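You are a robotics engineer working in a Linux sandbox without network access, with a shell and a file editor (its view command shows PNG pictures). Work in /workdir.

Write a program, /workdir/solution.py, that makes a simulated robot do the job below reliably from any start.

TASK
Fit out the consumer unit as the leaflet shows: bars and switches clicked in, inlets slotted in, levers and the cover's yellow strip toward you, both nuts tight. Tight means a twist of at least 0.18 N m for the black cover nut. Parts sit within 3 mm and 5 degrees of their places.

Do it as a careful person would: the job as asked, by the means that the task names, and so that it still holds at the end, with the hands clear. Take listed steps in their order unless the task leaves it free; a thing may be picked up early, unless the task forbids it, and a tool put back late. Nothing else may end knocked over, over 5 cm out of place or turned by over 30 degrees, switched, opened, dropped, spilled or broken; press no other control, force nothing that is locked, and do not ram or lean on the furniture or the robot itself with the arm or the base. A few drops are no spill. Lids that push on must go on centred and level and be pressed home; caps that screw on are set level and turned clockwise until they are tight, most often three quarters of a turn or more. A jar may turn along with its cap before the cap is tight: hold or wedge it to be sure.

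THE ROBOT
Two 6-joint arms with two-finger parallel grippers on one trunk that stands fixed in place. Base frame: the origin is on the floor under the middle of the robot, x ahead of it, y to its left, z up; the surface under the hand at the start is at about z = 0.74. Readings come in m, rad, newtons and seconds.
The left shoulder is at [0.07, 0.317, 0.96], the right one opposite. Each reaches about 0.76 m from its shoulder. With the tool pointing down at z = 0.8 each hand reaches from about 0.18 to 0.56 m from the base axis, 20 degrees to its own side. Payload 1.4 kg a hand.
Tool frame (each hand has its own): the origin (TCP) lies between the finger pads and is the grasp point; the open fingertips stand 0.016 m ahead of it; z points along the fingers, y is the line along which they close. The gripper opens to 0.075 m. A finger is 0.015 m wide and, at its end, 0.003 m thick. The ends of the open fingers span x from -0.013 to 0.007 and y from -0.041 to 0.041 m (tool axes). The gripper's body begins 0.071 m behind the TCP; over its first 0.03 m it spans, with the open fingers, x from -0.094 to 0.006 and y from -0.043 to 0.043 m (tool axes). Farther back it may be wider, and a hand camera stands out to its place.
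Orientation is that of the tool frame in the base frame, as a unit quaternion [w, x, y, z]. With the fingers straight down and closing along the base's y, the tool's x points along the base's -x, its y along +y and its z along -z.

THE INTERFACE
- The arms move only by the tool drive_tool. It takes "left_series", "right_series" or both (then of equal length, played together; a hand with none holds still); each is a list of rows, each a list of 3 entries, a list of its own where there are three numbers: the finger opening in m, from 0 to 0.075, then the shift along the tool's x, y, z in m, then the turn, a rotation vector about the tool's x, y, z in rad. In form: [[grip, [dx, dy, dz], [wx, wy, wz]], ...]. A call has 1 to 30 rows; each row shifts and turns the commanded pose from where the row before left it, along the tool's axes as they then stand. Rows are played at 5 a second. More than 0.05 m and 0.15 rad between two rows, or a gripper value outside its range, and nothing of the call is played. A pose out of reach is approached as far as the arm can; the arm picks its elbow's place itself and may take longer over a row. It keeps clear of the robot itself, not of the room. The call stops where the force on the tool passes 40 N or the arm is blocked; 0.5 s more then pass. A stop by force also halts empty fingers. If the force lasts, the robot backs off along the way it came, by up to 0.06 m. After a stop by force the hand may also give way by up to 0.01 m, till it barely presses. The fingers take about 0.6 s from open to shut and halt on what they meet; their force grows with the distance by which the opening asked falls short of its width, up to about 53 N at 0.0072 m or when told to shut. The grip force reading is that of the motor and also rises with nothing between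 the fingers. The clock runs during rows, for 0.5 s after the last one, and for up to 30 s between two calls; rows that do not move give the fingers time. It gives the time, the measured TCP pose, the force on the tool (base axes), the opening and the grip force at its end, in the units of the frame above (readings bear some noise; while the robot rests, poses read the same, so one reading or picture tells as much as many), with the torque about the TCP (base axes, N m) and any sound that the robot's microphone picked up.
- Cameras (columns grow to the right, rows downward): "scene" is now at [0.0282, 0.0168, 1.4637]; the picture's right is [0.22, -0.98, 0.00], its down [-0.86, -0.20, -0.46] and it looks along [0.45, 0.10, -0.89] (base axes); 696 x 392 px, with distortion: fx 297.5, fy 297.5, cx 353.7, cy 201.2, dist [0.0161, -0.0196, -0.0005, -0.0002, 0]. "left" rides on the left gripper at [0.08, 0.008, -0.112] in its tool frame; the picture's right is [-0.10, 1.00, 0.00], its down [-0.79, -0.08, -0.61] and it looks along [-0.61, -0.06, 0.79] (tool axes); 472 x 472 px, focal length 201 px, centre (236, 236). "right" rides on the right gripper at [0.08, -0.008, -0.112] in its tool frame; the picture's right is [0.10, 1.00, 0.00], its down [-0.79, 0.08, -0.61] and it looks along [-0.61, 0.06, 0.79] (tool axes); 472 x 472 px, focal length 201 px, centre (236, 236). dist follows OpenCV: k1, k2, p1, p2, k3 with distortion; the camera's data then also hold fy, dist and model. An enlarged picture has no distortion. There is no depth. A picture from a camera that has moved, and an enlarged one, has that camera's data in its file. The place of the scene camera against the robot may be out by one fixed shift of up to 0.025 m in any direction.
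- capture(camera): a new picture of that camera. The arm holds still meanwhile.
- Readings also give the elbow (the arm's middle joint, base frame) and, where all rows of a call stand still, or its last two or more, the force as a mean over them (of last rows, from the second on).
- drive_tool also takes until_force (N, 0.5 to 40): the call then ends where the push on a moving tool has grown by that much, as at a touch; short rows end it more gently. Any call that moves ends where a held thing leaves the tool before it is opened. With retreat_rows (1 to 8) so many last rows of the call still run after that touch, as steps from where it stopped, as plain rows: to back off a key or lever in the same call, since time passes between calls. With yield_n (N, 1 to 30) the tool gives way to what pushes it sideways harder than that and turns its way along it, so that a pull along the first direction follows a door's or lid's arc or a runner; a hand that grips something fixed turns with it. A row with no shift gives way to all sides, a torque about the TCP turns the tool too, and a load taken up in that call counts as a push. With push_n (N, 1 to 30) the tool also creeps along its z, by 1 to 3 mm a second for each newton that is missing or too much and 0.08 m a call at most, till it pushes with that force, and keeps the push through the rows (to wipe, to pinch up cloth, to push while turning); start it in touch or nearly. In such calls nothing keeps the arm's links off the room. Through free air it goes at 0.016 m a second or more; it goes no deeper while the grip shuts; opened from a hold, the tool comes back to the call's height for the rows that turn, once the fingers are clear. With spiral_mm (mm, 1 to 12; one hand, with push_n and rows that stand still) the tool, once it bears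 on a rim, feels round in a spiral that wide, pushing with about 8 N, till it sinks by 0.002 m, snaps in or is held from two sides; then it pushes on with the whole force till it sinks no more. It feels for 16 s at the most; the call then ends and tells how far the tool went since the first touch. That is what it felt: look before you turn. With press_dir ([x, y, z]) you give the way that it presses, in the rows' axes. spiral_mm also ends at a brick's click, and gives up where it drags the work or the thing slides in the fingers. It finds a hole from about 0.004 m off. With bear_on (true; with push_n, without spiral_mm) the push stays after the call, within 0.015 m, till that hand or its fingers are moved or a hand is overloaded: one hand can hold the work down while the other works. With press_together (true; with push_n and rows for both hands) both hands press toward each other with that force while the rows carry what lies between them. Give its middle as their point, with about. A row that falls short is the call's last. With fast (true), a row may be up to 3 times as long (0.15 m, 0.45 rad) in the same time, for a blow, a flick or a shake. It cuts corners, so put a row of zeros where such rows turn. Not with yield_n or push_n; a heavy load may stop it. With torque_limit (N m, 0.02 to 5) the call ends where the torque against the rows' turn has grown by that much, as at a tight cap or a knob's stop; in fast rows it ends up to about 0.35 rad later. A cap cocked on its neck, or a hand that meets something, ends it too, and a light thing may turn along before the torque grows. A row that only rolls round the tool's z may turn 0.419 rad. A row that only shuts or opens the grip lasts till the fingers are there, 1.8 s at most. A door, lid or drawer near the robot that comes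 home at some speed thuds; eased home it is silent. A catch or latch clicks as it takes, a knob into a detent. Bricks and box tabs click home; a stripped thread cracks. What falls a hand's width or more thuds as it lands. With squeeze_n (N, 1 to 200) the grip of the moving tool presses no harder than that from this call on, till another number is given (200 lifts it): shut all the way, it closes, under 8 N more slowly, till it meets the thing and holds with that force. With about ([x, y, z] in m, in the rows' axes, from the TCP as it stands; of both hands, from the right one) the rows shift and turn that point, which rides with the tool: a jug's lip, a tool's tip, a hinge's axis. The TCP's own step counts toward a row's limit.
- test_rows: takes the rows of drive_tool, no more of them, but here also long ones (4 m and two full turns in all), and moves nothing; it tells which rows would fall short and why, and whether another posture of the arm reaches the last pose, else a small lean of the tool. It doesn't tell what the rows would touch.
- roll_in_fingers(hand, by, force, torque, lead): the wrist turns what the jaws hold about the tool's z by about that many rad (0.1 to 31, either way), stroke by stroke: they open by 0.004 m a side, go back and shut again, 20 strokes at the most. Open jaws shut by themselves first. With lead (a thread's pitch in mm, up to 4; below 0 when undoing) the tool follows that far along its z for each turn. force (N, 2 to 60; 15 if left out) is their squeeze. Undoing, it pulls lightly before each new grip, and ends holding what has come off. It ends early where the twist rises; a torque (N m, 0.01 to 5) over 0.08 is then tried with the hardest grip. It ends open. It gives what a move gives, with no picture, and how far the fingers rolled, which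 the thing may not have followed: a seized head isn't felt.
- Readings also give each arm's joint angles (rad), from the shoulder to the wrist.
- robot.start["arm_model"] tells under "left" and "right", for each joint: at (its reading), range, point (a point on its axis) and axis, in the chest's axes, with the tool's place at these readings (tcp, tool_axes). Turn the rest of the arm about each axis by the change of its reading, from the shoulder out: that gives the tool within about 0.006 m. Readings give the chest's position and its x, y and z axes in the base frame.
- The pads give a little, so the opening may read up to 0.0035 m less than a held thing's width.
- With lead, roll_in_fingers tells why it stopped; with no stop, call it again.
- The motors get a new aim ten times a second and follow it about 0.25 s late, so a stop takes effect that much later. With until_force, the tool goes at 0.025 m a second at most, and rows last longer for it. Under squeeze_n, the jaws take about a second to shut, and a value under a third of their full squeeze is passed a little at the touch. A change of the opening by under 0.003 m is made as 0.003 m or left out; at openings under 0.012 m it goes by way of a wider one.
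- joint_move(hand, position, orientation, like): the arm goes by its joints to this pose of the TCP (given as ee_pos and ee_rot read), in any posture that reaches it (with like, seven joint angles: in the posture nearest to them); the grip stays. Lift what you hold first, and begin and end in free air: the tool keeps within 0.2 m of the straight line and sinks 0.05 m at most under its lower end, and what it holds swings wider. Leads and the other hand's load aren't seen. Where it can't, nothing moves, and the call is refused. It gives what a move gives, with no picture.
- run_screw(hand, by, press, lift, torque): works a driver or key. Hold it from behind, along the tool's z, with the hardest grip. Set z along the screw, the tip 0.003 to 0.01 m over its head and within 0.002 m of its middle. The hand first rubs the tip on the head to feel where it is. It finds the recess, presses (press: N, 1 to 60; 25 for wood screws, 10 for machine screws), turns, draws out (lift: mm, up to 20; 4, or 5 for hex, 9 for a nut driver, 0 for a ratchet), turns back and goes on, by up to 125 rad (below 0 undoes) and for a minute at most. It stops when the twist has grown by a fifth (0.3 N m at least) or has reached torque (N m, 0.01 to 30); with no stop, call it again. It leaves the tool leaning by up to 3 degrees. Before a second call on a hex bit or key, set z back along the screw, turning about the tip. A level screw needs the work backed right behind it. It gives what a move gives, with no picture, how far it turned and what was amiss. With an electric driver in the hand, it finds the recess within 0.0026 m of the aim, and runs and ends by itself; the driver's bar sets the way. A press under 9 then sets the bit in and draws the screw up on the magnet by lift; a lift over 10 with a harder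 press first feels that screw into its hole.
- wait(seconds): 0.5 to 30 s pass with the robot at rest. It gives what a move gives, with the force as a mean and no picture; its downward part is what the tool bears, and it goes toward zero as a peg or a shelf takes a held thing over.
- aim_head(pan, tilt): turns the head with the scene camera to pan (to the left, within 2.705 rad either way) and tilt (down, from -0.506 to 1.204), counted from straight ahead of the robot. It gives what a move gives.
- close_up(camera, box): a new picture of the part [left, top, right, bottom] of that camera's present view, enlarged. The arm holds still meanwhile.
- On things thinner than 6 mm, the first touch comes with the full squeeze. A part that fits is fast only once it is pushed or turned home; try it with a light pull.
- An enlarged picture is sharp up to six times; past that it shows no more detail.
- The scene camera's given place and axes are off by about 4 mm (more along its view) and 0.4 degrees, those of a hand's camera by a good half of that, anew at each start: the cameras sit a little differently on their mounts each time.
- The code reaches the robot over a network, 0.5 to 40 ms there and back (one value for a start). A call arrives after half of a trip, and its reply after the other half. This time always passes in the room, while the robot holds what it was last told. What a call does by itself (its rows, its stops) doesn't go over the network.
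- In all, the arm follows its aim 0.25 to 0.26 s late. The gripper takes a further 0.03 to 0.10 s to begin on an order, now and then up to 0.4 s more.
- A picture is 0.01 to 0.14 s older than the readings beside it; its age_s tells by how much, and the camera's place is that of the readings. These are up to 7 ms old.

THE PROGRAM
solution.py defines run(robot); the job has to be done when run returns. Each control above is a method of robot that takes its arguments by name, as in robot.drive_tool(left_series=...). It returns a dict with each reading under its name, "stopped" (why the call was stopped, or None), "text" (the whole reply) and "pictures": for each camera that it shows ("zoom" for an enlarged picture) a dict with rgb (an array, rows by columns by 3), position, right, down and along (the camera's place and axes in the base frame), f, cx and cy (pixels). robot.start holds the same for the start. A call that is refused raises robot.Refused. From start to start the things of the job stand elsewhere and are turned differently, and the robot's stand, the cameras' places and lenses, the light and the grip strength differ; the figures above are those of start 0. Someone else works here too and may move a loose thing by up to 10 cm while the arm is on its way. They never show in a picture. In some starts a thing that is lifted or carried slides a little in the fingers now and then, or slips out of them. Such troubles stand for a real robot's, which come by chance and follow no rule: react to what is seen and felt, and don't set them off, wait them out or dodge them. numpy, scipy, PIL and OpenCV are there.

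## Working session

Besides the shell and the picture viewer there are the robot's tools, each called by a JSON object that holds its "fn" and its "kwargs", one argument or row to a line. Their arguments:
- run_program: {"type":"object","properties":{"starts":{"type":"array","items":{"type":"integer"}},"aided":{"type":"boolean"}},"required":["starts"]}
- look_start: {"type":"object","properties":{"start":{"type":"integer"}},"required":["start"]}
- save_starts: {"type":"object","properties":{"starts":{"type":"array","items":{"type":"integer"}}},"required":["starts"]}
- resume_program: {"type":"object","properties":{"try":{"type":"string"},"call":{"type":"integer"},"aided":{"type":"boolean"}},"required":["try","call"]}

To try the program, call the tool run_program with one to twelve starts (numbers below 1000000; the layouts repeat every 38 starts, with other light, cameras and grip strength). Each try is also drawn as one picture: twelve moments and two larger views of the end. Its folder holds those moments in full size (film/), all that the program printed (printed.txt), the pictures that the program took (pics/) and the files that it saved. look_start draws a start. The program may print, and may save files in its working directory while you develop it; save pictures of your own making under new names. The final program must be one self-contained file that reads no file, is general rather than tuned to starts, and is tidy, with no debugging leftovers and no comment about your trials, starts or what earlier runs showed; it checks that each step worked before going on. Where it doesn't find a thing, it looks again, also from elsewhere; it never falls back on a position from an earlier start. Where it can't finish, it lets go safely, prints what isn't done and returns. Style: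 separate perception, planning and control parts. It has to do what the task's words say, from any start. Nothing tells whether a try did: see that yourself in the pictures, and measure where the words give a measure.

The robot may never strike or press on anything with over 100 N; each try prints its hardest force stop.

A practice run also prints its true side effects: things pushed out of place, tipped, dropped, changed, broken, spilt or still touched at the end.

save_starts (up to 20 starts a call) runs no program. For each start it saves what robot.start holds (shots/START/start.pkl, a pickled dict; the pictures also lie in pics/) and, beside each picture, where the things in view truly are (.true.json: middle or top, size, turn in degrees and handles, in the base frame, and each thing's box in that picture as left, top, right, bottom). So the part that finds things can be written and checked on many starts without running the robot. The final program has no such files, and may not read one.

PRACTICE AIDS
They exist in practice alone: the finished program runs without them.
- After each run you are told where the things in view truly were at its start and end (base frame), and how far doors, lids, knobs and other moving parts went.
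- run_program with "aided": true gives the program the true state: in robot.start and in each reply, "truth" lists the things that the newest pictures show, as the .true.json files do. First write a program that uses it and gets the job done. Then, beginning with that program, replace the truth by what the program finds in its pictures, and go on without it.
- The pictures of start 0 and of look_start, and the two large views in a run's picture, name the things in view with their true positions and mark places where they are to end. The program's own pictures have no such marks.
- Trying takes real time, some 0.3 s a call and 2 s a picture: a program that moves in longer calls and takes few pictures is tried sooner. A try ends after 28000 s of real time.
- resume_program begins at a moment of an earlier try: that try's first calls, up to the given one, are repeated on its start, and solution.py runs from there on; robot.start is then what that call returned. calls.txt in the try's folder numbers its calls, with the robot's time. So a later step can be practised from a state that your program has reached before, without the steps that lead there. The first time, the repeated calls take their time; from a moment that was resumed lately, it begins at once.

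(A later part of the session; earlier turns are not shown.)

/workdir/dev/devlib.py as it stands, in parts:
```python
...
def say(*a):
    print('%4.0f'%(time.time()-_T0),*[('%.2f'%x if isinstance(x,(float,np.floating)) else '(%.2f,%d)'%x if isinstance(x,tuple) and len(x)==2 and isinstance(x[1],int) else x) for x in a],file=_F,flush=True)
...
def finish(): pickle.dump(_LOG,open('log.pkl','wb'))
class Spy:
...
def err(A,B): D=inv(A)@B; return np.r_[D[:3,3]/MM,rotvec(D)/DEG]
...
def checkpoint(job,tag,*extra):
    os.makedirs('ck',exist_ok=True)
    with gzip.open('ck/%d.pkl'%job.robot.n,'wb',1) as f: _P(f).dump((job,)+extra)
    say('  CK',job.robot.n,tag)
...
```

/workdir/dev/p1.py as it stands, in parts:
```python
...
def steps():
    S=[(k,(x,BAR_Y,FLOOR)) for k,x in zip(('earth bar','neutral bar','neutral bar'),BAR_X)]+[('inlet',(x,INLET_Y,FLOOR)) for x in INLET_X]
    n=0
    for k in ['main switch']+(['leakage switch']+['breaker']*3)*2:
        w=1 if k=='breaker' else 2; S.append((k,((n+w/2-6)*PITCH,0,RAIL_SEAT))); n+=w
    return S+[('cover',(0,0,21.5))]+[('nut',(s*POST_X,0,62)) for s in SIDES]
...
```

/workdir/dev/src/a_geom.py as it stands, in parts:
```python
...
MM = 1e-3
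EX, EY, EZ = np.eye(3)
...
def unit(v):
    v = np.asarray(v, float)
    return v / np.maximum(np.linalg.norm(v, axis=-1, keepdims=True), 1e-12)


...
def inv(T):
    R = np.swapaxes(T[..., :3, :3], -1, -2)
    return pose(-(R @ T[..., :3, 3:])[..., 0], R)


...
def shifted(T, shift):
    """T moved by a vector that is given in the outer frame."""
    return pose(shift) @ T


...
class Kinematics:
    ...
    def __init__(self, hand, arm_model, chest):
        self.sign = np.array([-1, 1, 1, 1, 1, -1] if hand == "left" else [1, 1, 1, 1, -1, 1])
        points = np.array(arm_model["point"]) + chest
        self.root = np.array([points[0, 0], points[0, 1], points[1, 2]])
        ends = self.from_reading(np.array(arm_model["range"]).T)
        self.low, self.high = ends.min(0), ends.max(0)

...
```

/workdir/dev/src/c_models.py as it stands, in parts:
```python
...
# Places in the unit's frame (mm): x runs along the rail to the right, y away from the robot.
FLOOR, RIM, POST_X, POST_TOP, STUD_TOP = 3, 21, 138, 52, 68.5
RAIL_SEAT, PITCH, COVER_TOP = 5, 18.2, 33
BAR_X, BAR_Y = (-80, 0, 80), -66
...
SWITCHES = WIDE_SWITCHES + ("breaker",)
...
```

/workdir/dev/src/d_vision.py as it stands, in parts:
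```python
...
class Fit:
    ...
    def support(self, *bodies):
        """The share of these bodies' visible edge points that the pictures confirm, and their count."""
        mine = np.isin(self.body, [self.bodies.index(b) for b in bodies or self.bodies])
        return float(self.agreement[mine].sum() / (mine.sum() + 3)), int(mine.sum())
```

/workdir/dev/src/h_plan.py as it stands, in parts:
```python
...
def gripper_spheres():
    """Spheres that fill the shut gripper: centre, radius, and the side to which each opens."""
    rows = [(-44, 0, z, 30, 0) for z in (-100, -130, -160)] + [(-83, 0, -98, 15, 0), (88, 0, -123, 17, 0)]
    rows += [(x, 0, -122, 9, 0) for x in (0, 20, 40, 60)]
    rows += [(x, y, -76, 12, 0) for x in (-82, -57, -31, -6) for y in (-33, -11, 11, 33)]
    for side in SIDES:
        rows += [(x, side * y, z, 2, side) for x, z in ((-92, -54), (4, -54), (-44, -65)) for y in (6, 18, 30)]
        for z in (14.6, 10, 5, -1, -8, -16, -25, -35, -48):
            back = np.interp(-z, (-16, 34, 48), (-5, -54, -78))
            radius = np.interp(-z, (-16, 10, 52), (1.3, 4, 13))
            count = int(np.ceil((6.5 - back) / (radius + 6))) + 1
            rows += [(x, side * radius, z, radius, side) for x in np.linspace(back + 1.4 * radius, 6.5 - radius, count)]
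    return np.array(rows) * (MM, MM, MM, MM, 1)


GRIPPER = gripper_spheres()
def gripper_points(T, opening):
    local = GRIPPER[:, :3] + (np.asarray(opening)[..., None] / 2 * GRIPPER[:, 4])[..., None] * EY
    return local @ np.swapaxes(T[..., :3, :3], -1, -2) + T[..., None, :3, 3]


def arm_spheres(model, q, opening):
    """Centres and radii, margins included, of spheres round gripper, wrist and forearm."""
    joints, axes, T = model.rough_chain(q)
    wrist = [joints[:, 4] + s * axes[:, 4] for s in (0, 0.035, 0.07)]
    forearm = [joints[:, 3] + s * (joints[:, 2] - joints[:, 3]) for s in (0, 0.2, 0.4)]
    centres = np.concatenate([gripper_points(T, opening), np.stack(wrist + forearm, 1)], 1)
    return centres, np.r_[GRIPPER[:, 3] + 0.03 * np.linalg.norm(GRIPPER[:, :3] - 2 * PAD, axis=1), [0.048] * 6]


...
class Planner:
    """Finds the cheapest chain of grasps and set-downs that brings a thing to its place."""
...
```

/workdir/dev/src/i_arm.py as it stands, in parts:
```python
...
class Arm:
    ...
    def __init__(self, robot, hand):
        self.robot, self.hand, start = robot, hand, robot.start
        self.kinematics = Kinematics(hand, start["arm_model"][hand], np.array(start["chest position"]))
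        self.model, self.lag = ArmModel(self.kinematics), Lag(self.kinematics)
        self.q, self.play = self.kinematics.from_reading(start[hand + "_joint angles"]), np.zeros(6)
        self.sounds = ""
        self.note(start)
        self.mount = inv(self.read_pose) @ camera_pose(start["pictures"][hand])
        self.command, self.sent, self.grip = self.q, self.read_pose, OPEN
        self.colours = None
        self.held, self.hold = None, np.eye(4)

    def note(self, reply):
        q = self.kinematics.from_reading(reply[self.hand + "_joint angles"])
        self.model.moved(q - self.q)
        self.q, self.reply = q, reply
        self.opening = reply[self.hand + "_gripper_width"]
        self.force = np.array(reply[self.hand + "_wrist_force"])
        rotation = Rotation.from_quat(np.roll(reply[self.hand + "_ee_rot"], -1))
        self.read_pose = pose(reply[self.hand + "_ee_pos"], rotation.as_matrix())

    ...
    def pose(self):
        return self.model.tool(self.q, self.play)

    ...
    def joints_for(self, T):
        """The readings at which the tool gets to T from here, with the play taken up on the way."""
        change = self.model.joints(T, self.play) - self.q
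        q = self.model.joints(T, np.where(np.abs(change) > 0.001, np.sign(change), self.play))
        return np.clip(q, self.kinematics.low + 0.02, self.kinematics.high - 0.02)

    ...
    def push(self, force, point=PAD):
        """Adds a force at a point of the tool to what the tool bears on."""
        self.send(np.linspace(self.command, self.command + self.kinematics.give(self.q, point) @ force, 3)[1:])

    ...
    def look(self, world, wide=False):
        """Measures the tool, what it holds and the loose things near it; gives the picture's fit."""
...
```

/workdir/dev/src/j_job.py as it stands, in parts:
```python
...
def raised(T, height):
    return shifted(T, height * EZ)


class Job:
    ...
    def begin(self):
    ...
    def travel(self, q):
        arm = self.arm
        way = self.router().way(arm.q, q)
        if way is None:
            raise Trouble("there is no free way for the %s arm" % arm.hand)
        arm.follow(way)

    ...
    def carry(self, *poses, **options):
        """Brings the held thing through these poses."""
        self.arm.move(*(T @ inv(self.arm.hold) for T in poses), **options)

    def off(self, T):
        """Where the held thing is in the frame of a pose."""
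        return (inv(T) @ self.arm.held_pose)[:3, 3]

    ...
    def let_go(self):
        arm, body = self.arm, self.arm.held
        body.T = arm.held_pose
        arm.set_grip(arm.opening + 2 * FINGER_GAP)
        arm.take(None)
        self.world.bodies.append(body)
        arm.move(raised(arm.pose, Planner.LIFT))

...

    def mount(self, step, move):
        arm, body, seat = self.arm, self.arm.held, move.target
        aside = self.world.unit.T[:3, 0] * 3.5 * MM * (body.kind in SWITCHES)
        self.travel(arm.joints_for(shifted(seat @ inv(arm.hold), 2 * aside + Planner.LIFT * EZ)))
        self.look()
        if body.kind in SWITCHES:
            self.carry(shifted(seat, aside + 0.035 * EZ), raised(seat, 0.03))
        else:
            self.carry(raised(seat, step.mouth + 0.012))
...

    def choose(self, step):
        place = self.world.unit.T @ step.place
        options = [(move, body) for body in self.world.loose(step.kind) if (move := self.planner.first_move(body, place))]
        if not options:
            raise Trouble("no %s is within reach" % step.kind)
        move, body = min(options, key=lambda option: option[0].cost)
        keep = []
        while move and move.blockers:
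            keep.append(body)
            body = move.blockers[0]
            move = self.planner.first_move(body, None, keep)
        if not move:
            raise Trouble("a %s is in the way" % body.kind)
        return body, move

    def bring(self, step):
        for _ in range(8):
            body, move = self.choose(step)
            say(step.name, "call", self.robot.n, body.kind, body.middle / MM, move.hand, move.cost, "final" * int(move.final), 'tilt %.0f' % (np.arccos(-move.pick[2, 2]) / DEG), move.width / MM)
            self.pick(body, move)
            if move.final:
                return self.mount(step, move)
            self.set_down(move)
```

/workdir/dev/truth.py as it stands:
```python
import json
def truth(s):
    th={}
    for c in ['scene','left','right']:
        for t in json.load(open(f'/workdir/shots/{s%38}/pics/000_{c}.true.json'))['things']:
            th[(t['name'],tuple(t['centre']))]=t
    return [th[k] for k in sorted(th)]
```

View /tmp/m.png

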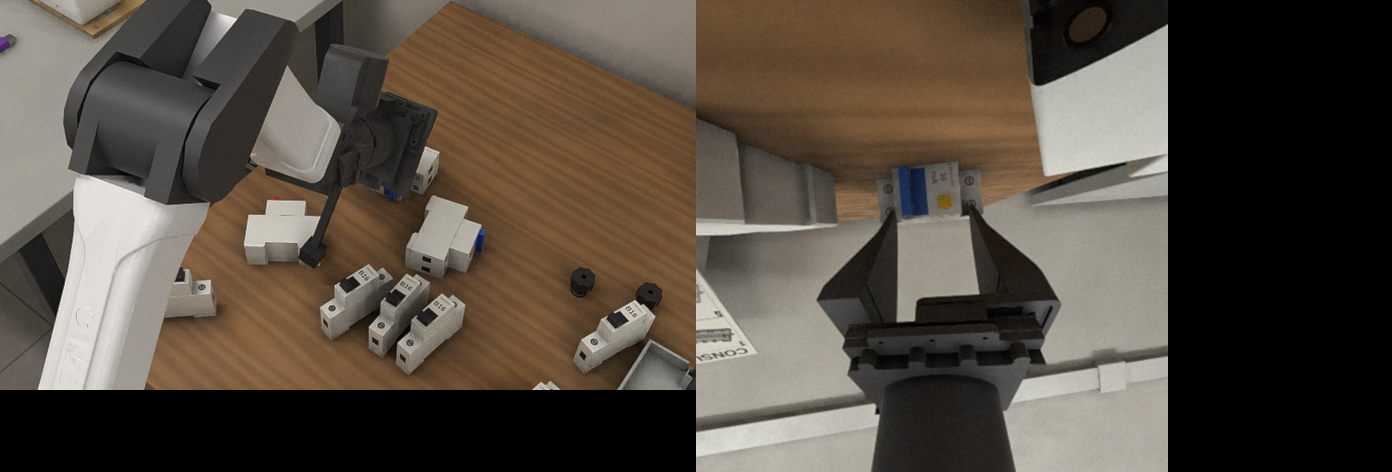

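```bash
cd /workdir/dev; python3 - <<'EOF'
import re
def sub(f,a,b,c=1):
    s=open(f).read(); assert a in s,(f,a); open(f,'w').write(s.replace(a,b,c))
f='src/h_plan.py'
sub(f,'''    rows = [(-44, 0, z, 30, 0) for z in (-100, -130, -160)] + [(-83, 0, -98, 15, 0), (88, 0, -123, 17, 0)]
    rows += [(x, 0, -122, 9, 0) for x in (0, 20, 40, 60)]
''','''    rows = [(88, 0, -123, 17, 0)] + [(x, 0, -122, 9, 0) for x in (0, 20, 40, 60)]
    rows += [(-44, 0, z, 30, 0) for z in (-100, -130, -160)] + [(-83, 0, -98, 15, 0)]
''')
sub(f,'''    centres = np.concatenate([gripper_points(T, opening), np.stack(wrist + forearm, 1)], 1)
''','''    centres = np.concatenate([gripper_points(T, opening), np.stack(wrist + forearm, 1)], 1)
    centres[:, :5] += model.kinematics.camera_skew * GRIPPER[:5, :1] * T[:, None, :3, 1]
''')
sub('src/a_geom.py','''        points = np.array(arm_model["point"]) + chest
''','''        self.camera_skew = 0.1 if hand == "left" else -0.1
        points = np.array(arm_model["point"]) + chest
''')
f='src/i_arm.py'
sub(f,'''        self.sounds = ""
''','''        self.clicked = False
''')
sub(f,'''        self.opening = reply[''','''        self.clicked |= any(sound in str(reply.get("heard")) for sound in ("snap", "click"))
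        self.opening = reply[''')
f='src/j_job.py'
s=open(f).read()
a=s.index('    def mount(self'); b=s.index('    def choose(')
s=s[:a]+'''    def hover(self, T, tolerance=1.2 * MM):
        """Brings the held thing to a pose in free air, as exactly as the joints allow."""
        for _ in range(3):
            self.carry(T)
            say("  hover", err(T, self.arm.held_pose))
            if np.abs(self.off(T)[:2]).max() < tolerance:
                break

    def mount(self, step, move):
        arm, body, seat = self.arm, self.arm.held, move.target
        aside = self.world.unit.T[:3, 0] * 3.5 * MM * (body.kind in SWITCHES)
        self.travel(arm.joints_for(shifted(seat @ inv(arm.hold), 2 * aside + Planner.LIFT * EZ)))
        self.look()
        self.carry(shifted(seat, aside + max(0.035, step.mouth + 0.015) * EZ))
        self.look()
        checkpoint(self, "hover", step, move)
        self.insert(step, seat)

    def wiggle(self, T, radius):
        angles = np.linspace(0, 4 * np.pi, 13)
        self.carry(*[T @ pose(radius * np.array([np.cos(a), np.sin(a), 0])) for a in angles], T, speed=0.05, touching=True)

    def insert(self, step, seat):
        arm, body = self.arm, self.arm.held
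        arm.clicked = False
        for attempt in range(5):
            self.hover(raised(seat, step.mouth + 6 * MM))
            self.carry(raised(seat, step.mouth - 7 * MM), speed=0.1, touching=True)
            say("  mouth", err(seat, arm.held_pose))
            if self.off(seat)[2] > step.mouth - 3.5 * MM:
                self.wiggle(raised(seat, step.mouth - 7 * MM), 2.5 * MM)
                say("  wiggled", err(seat, arm.held_pose))
            self.look()
            say("  seen", err(seat, arm.held_pose))
            if self.off(seat)[2] < step.mouth - 3.0 * MM:
                break
            self.carry(raised(seat, step.mouth + 12 * MM))
            self.look()
        if step.mouth > 0.01:
            self.carry(raised(seat, -MM), speed=0.15, touching=True)
            self.look()
            say("  seat", err(seat, arm.held_pose))
        else:
            checkpoint(self, "seat", step, seat)
            for k in range(8):
                arm.push(-5 * EZ)
                say("  press", 5 * k + 5, err(seat, arm.held_pose), arm.force)
                if arm.clicked or np.linalg.norm(arm.force) > 32:
                    break
            self.carry(seat, touching=True)
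            self.look()
            say("  eased", err(seat, arm.held_pose))
        self.let_go()
        body.T, body.fixed = seat, True
        say("  sits", self.look().support(body))

'''+s[b:]
s=s.replace('''            body, move = self.choose(step)
''','''            checkpoint(self, "move", step)
            body, move = self.choose(step)
''')
open(f,'w').write(s)
sub('src/c_models.py','FLOOR, RIM, POST_X, POST_TOP, STUD_TOP = 3,','FLOOR, RIM, POST_X, POST_TOP, STUD_TOP = 3.5,')
sub('src/c_models.py','RAIL_SEAT, PITCH, COVER_TOP = 5,','RAIL_SEAT, PITCH, COVER_TOP = 5.5,')
EOF
cat > exp8.py <<'EOF'

def run(robot):
  job=Job(Spy(robot))
  try:
    job.begin()
    for k in [7,8,9,10,3,4,5]: job.bring(job.steps[k])
    checkpoint(job,'end')
  except Exception: say(traceback.format_exc())
  finish()
EOF
./build.sh exp8.py; cat far.py | head -20; python3 far.py | head -40
```

```text
from truth import truth
import numpy as np
for s in range(38):
    o=[]
    for t in truth(s):
        c=np.array(t['centre']); d=min(np.hypot(c[0]-.06,c[1]-y) for y in (.317,-.317))
        if d>0.56: o.append((round(d,2),t['name'].split()[-2][:4]+t['name'].split()[-1][:2],'(%.2f %.2f z%.0f)'%(c[0],c[1],(c[2]-.74)*1e3)))
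    print(s,' '.join('%.2f %s%s'%x for x in sorted(o,reverse=True)))
0 0.61 leaksw(0.65 0.48 z18)
1 0.59 eartba(0.65 0.23 z6)
2 0.76 leaksw(0.82 0.26 z18) 0.66 circbr(0.69 0.11 z36) 0.62 mainsw(0.68 0.31 z18) 0.58 leaksw(0.63 0.22 z36)
3 0.67 cablin(0.66 0.02 z18) 0.60 mainsw(0.65 0.40 z18) 0.60 leaksw(0.66 0.27 z36)
4 0.58 eartba(0.64 0.38 z6) 0.57 leaksw(0.61 0.46 z18)
5 0.69 leaksw(0.73 0.18 z18) 0.64 circbr(0.65 0.06 z36)
6 0.59 leaksw(0.64 0.22 z18)
7 0.57 leaksw(0.63 0.36 z18)
8 0.68 leaksw(0.74 0.31 z18) 0.67 mainsw(0.71 0.20 z18) 0.67 circbr(0.66 0.03 z36) 0.64 leaksw(0.63 -0.03 z18)
9 0.61 circbr(0.64 0.15 z36)
10 0.68 leaksw(0.73 0.24 z18) 0.64 mainsw(0.70 0.39 z18)
11 0.67 mainsw(0.73 0.32 z18) 0.66 leaksw(0.71 0.23 z18) 0.64 cablin(0.63 0.03 z18) 0.60 circbr(0.62 0.12 z36)
12 0.67 leaksw(0.71 0.14 z18) 0.65 mainsw(0.70 0.43 z18) 0.61 leaksw(0.67 0.27 z18) 0.57 circbr(0.60 0.15 z36)
13 0.58 circbr(0.58 0.06 z36)
14 0.58 leaksw(0.63 0.45 z18) 0.57 circbr(0.60 0.12 z36)
15 0.69 mainsw(0.75 0.35 z18) 0.68 circbr(0.71 0.14 z36) 0.58 circbr(0.62 0.20 z36)
16 0.64 mainsw(0.68 0.50 z18) 0.59 leaksw(0.65 0.28 z18)
17 0.64 leaksw(0.69 0.21 z18)
18 0.66 circbr(0.69 0.14 z36) 0.65 leaksw(0.71 0.25 z18) 0.58 leaksw(0.64 0.40 z18) 0.57 fronco(0.62 -0.42 z23)
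19 0.68 circbr(0.66 0.01 z36) 0.60 leaksw(0.64 0.17 z18)
20 0.67 leaksw(0.73 0.27 z18) 0.60 eartba(0.65 0.43 z6) 0.57 circbr(0.62 0.22 z36)
21 0.70 mainsw(0.76 0.37 z18) 0.64 leaksw(0.65 0.09 z18) 0.61 leaksw(0.67 0.28 z36) 0.61 circbr(0.65 0.17 z36)
22 
23 0.67 leaksw(0.73 0.27 z18) 0.63 neutba(0.69 0.39 z6)
24 0.69 leaksw(0.75 0.30 z18) 0.64 cablin(0.63 0.02 z18) 0.59 eartba(0.64 0.46 z6) 0.59 circbr(0.61 0.11 z36) 0.57 leaksw(0.62 0.24 z18)
25 0.58 leaksw(0.64 0.42 z18)
26 0.64 mainsw(0.69 0.40 z18) 0.58 leaksw(0.64 0.27 z18) 0.58 circbr(0.60 0.11 z36)
27 
28 0.72 circbr(0.73 0.06 z36) 0.69 leaksw(0.74 0.26 z18) 0.62 cablin(0.66 0.18 z18) 0.60 eartba(0.66 0.34 z6)
29 0.67 leaksw(0.73 0.26 z18) 0.62 circbr(0.59 -0.00 z36) 0.62 cablin(0.65 -0.12 z18) 0.60 leaksw(0.63 0.14 z18)
30 0.67 leaksw(0.71 0.19 z18) 0.62 circbr(0.62 0.06 z36) 0.60 mainsw(0.65 0.35 z18)
31 0.66 cablin(0.71 -0.21 z18) 0.65 circbr(0.69 0.17 z36) 0.58 leaksw(0.63 0.25 z18) 0.56 mainsw(0.61 0.43 z18)
32 0.72 mainsw(0.77 0.20 z18) 0.66 circbr(0.66 0.03 z36) 0.63 leaksw(0.66 0.12 z36) 0.59 leaksw(0.64 0.22 z36) 0.58 circbr(0.64 0.28 z36)
33 0.61 leaksw(0.67 0.32 z36) 0.60 mainsw(0.65 0.42 z36)
34 0.62 cablin(0.61 0.02 z18) 0.58 mainsw(0.62 0.46 z18)
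35 0.61 cablin(0.61 0.05 z18) 0.58 leaksw(0.64 0.30 z18)
36 0.68 leaksw(0.73 0.21 z18) 0.64 leaksw(0.62 0.00 z18) 0.57 mainsw(0.62 0.40 z18)
37 0.72 leaksw(0.78 0.28 z18) 0.62 cablin(0.67 0.21 z18) 0.59 circbr(0.61 0.10 z36)
```

{"fn": "run_program", "kwargs": {
  "starts": [22]
}}

```text
start 22: the program ran to its end; ended at 106 s after 59 calls; force stops 0; side effects: none; picture: runs/017_start22/film.png
truly, at the start (base frame, m): cable inlet middle [0.291, 0.169, 0.758], turned 108.0 degrees; cable inlet middle [0.234, 0.156, 0.758], turned 101.0 degrees; cable inlet middle [0.553, 0.133, 0.758], turned 144.0 degrees; cable inlet middle [0.266, 0.027, 0.758], turned -88.0 degrees; white front cover middle [0.387, -0.382, 0.763], turned -110.0 degrees; red main switch middle [0.603, 0.23, 0.758], turned -100.0 degrees; blue earth leakage switch middle [0.511, 0.412, 0.758], turned 109.0 degrees; narrow circuit breaker middle [0.507, 0.203, 0.776], turned -88.0 degrees; narrow circuit breaker middle [0.374, 0.414, 0.776], turned -87.0 degrees; narrow circuit breaker middle [0.493, 0.297, 0.776], turned -69.0 degrees; blue earth leakage switch middle [0.249, 0.349, 0.758], turned 93.0 degrees; narrow circuit breaker middle [0.363, 0.349, 0.776], turned -94.0 degrees; narrow circuit breaker middle [0.393, 0.273, 0.776], turned -88.0 degrees; narrow circuit breaker middle [0.373, 0.215, 0.776], turned -88.0 degrees; green earth bar middle [0.328, 0.276, 0.746], turned -78.0 degrees; blue neutral bar middle [0.227, 0.461, 0.746], turned -143.0 degrees
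truly, at the end (base frame, m): cable inlet middle [0.291, 0.169, 0.758], turned 108.0 degrees; cable inlet middle [0.234, 0.156, 0.758], turned 101.0 degrees; cable inlet middle [0.553, 0.133, 0.758], turned 144.0 degrees; cable inlet middle [0.266, 0.027, 0.758], turned -88.0 degrees; white front cover middle [0.387, -0.382, 0.763], turned -110.0 degrees; red main switch middle [0.603, 0.23, 0.758], turned -100.0 degrees; blue earth leakage switch middle [0.511, 0.412, 0.758], turned 109.0 degrees; narrow circuit breaker middle [0.507, 0.204, 0.776], turned -88.0 degrees; narrow circuit breaker middle [0.374, 0.414, 0.776], turned -87.0 degrees; narrow circuit breaker middle [0.493, 0.297, 0.776], turned -69.0 degrees; blue earth leakage switch middle [0.249, 0.349, 0.758], turned 93.0 degrees; narrow circuit breaker middle [0.363, 0.349, 0.776], turned -94.0 degrees; narrow circuit breaker middle [0.262, 0.566, 0.776], turned 140.0 degrees; narrow circuit breaker middle [0.373, 0.215, 0.776], turned -88.0 degrees; green earth bar middle [0.328, 0.276, 0.746], turned -78.0 degrees; blue neutral bar middle [0.227, 0.461, 0.746], turned -143.0 degrees
```

```bash
cd /workdir; grep -v -E "look #|  at |  hold|CK .* move" runs/017*/log.txt | cut -c1-150
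```

```text
  15 survey 21 #1
  21 mount right [-2.0  0.7  4.1] (0.89,152)
  40 mount left [-1.9  2.6  2.0] (0.85,152)
  60 main switch (part 8) call 39 breaker [408.8 278.3 776.5] left 1.02  tilt 0 44.20
  82   down [-0.3  0.4  0.8 -0.1 -0.1 -0.5] w 1.21
  85   rests (0.90,116)
  86 main switch (part 8) call 53 breaker [521.8 207.4 776.5] left 1.03  tilt 5 44.20
  95    !! 59 drive_tool stopped in row 6 (left hand): the held thing left the tool; the commanded pose is now the measured one []
  95 Traceback (most recent call last):
  File "solution.py", line 1851, in run
    for k in [7,8,9,10,3,4,5]: job.bring(job.steps[k])
                               ~~~~~~~~~^^^^^^^^^^^^^^
  File "solution.py", line 1794, in bring
    self.pick(body, move)
    ~~~~~~~~~^^^^^^^^^^^^
  File "solution.py", line 1694, in pick
    arm.move(raised(arm.pose, Planner.LIFT))
    ~~~~~~~~^^^^^^^^^^^^^^^^^^^^^^^^^^^^^^^^
  File "solution.py", line 1509, in move
    self.follow(way, speed, touching)
    ~~~~~~~~~~~^^^^^^^^^^^^^^^^^^^^^^
  File "solution.py", line 1490, in follow
    self.send(commands)
    ~~~~~~~~~^^^^^^^^^^
  File "solution.py", line 1471, in send
    raise Trouble("the %s arm was stopped: %s" % (self.hand, self.reply["stopped"]))
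<run_path>.Trouble: the left arm was stopped: stopped in row 6 (left hand): the held thing left the tool; the commanded pose is now the measured one
```

```bash
cd /workdir; tail -32 runs/017*/log.txt | head -16 | cut -c1-150; tail -4 runs/017*/calls.txt; cat dev/t3.py dev/p1.py
```

```text
  69   look #13 l (0.91,1389)  corr [ 0.0  0.2 -0.4] 0.1 held (0.87,108)
  69   hold [-0.0  0.0  0.3  0.0 -0.0 -0.3] 43.80 w 1.07
  80   look #14 l (0.83,565)  corr [0.1 0.1 0.1] 0.0 held (0.75,114)
  82   down [-0.3  0.4  0.8 -0.1 -0.1 -0.5] w 1.21
  85   look #15 l (0.87,572)  corr [ 0.0  0.5 -0.1] 0.1
  85   rests (0.90,116)
  85   CK 53 move
  86 main switch (part 8) call 53 breaker [521.8 207.4 776.5] left 1.03  tilt 5 44.20
  90   look #16 l (0.79,1323)  corr [-0.4 -0.1  0.8] 0.1
  92   look #17 l (0.78,1000)  corr [0.4 0.1 0.1] 0.1
  92   at [ 0.1 -0.1 -0.2 -0.0 -0.1  0.7]
  95    !! 59 drive_tool stopped in row 6 (left hand): the held thing left the tool; the commanded pose is now the measured one []
  95 Traceback (most recent call last):
  File "solution.py", line 1851, in run
    for k in [7,8,9,10,3,4,5]: job.bring(job.steps[k])
                               ~~~~~~~~~^^^^^^^^^^^^^^
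56 103.3 s drive_tool
57 103.3 s close_up
58 104.8 s drive_tool
59 106.3 s drive_tool
from util import *
import time
exec(src('abcde'))
from truth import truth
KINDS=['earth bar']+['neutral bar']*2+['inlet']*4+['main switch']+['leakage switch']*2+['breaker']*6+['cover']+['nut']*2
NAME={'cable inlet':'inlet','white front cover':'cover','red main switch':'main switch','blue earth leakage switch':'leakage switch','narrow circuit breaker':'breaker','green earth bar':'earth bar','blue neutral bar':'neutral bar'}
for s in map(int,sys.argv[1:]):
    L=load(f'../data/scene_{s}.pkl'); t0=time.time()
    m=stitched([p for t,p in L if t=='tile']); pic=Picture(m,colour_table(m['rgb']))
    table,B=survey(pic,KINDS); t=time.time()-t0
    D=[];N=[]
    for th in truth(s):
        k=NAME.get(th['name'],'nut'); c=[b.middle-th['centre'] for b in B if b.kind==k] or [np.ones(3)]
        D.append(min(c,key=np.linalg.norm)); N.append(k)
    D=np.array(D); off=np.median(D,0); off[2]=0; e=np.linalg.norm(D-off,axis=1)
    miss=list(KINDS)+['unit','leaflet']; [miss.remove(b.kind) for b in B]
    q=np.array([b.q for b in B[3:]])
    print(s,'%.1fs'%t,'off',(off[:2]*1e3).round(),'med %.1f'%(np.median(e)*1e3),'bad',[(n,round(x*1e3)) for n,x in zip(N,e) if x>0.004],'miss',miss,'minq',q.min(0),'leaf %.2f'%Fit([pic],B[:1],[sliding(B[0],1e-4,1e-4)],B[1:],(3,)).support()[0],'unit',(B[1].T[:3,3]-off)[:2].round(3),round(rotvec(B[1].T)[2]/DEG))
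    pickle.dump((table-off[:2],[(b.kind,shifted(b.T,-off)) for b in B],off),open(f'../data/map_{s}.pkl','wb'))
    cv2.imwrite(f'/tmp/d{s}.png',draw(pic,Outline(pic,B),1))
from util import *
import time, collections
from scipy.spatial import ConvexHull
exec(src('abcdefgh'))
d=pickle.load(open('/workdir/shots/0/start.pkl','rb'))
M={h:ArmModel(Kinematics(h,d['arm_model'][h],np.array(d['chest position']))) for h in HANDS}
def steps():
    S=[(k,(x,BAR_Y,FLOOR)) for k,x in zip(('earth bar','neutral bar','neutral bar'),BAR_X)]+[('inlet',(x,INLET_Y,FLOOR)) for x in INLET_X]
    n=0
    for k in ['main switch']+(['leakage switch']+['breaker']*3)*2:
        w=1 if k=='breaker' else 2; S.append((k,((n+w/2-6)*PITCH,0,RAIL_SEAT))); n+=w
    return S+[('cover',(0,0,21.5))]+[('nut',(s*POST_X,0,62)) for s in SIDES]
for s in map(int,sys.argv[1:]):
    tab,B,off=pickle.load(open(f'../data/map_{s}.pkl','rb'))
    W=World(tab,[Body(k,T) for k,T in B]); P=Planner(W,M); t0=time.time(); out=[]
    for k,p in steps():
        place=W.unit.T@pose(np.array(p)*MM); opts=[]
        for b in W.loose(k):
            m=P.first_move(b,place)
            if m: opts.append((m.cost,b,m,P.chain))
        if not opts:
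            out.append(f'**{k[:4]}:NONE{[b.middle[:2].round(2).tolist() for b in W.loose(k)]}')
            if W.loose(k): b=W.loose(k)[0]; b.T=place; b.fixed=True
            continue
        c,b,m,ch=min(opts,key=lambda o:o[0]); G=grasps_of(k); g=ch[-1][1]
        out.append(f"{k[:2]}{c:.1f}"+''.join('LR'[x[1][0]] for x in ch)+'/%d'%round(np.arccos(min(1,-G.T[g[1],g[2]][2,2]))/DEG)+('x' if abs(G.T[g[1],g[2]][0,1])>.9 and k!='nut' else '')+'!'*len(m.blockers))
        b.T=place; b.fixed=True
    print(s,'%.0fs'%(time.time()-t0),' '.join(out))
```

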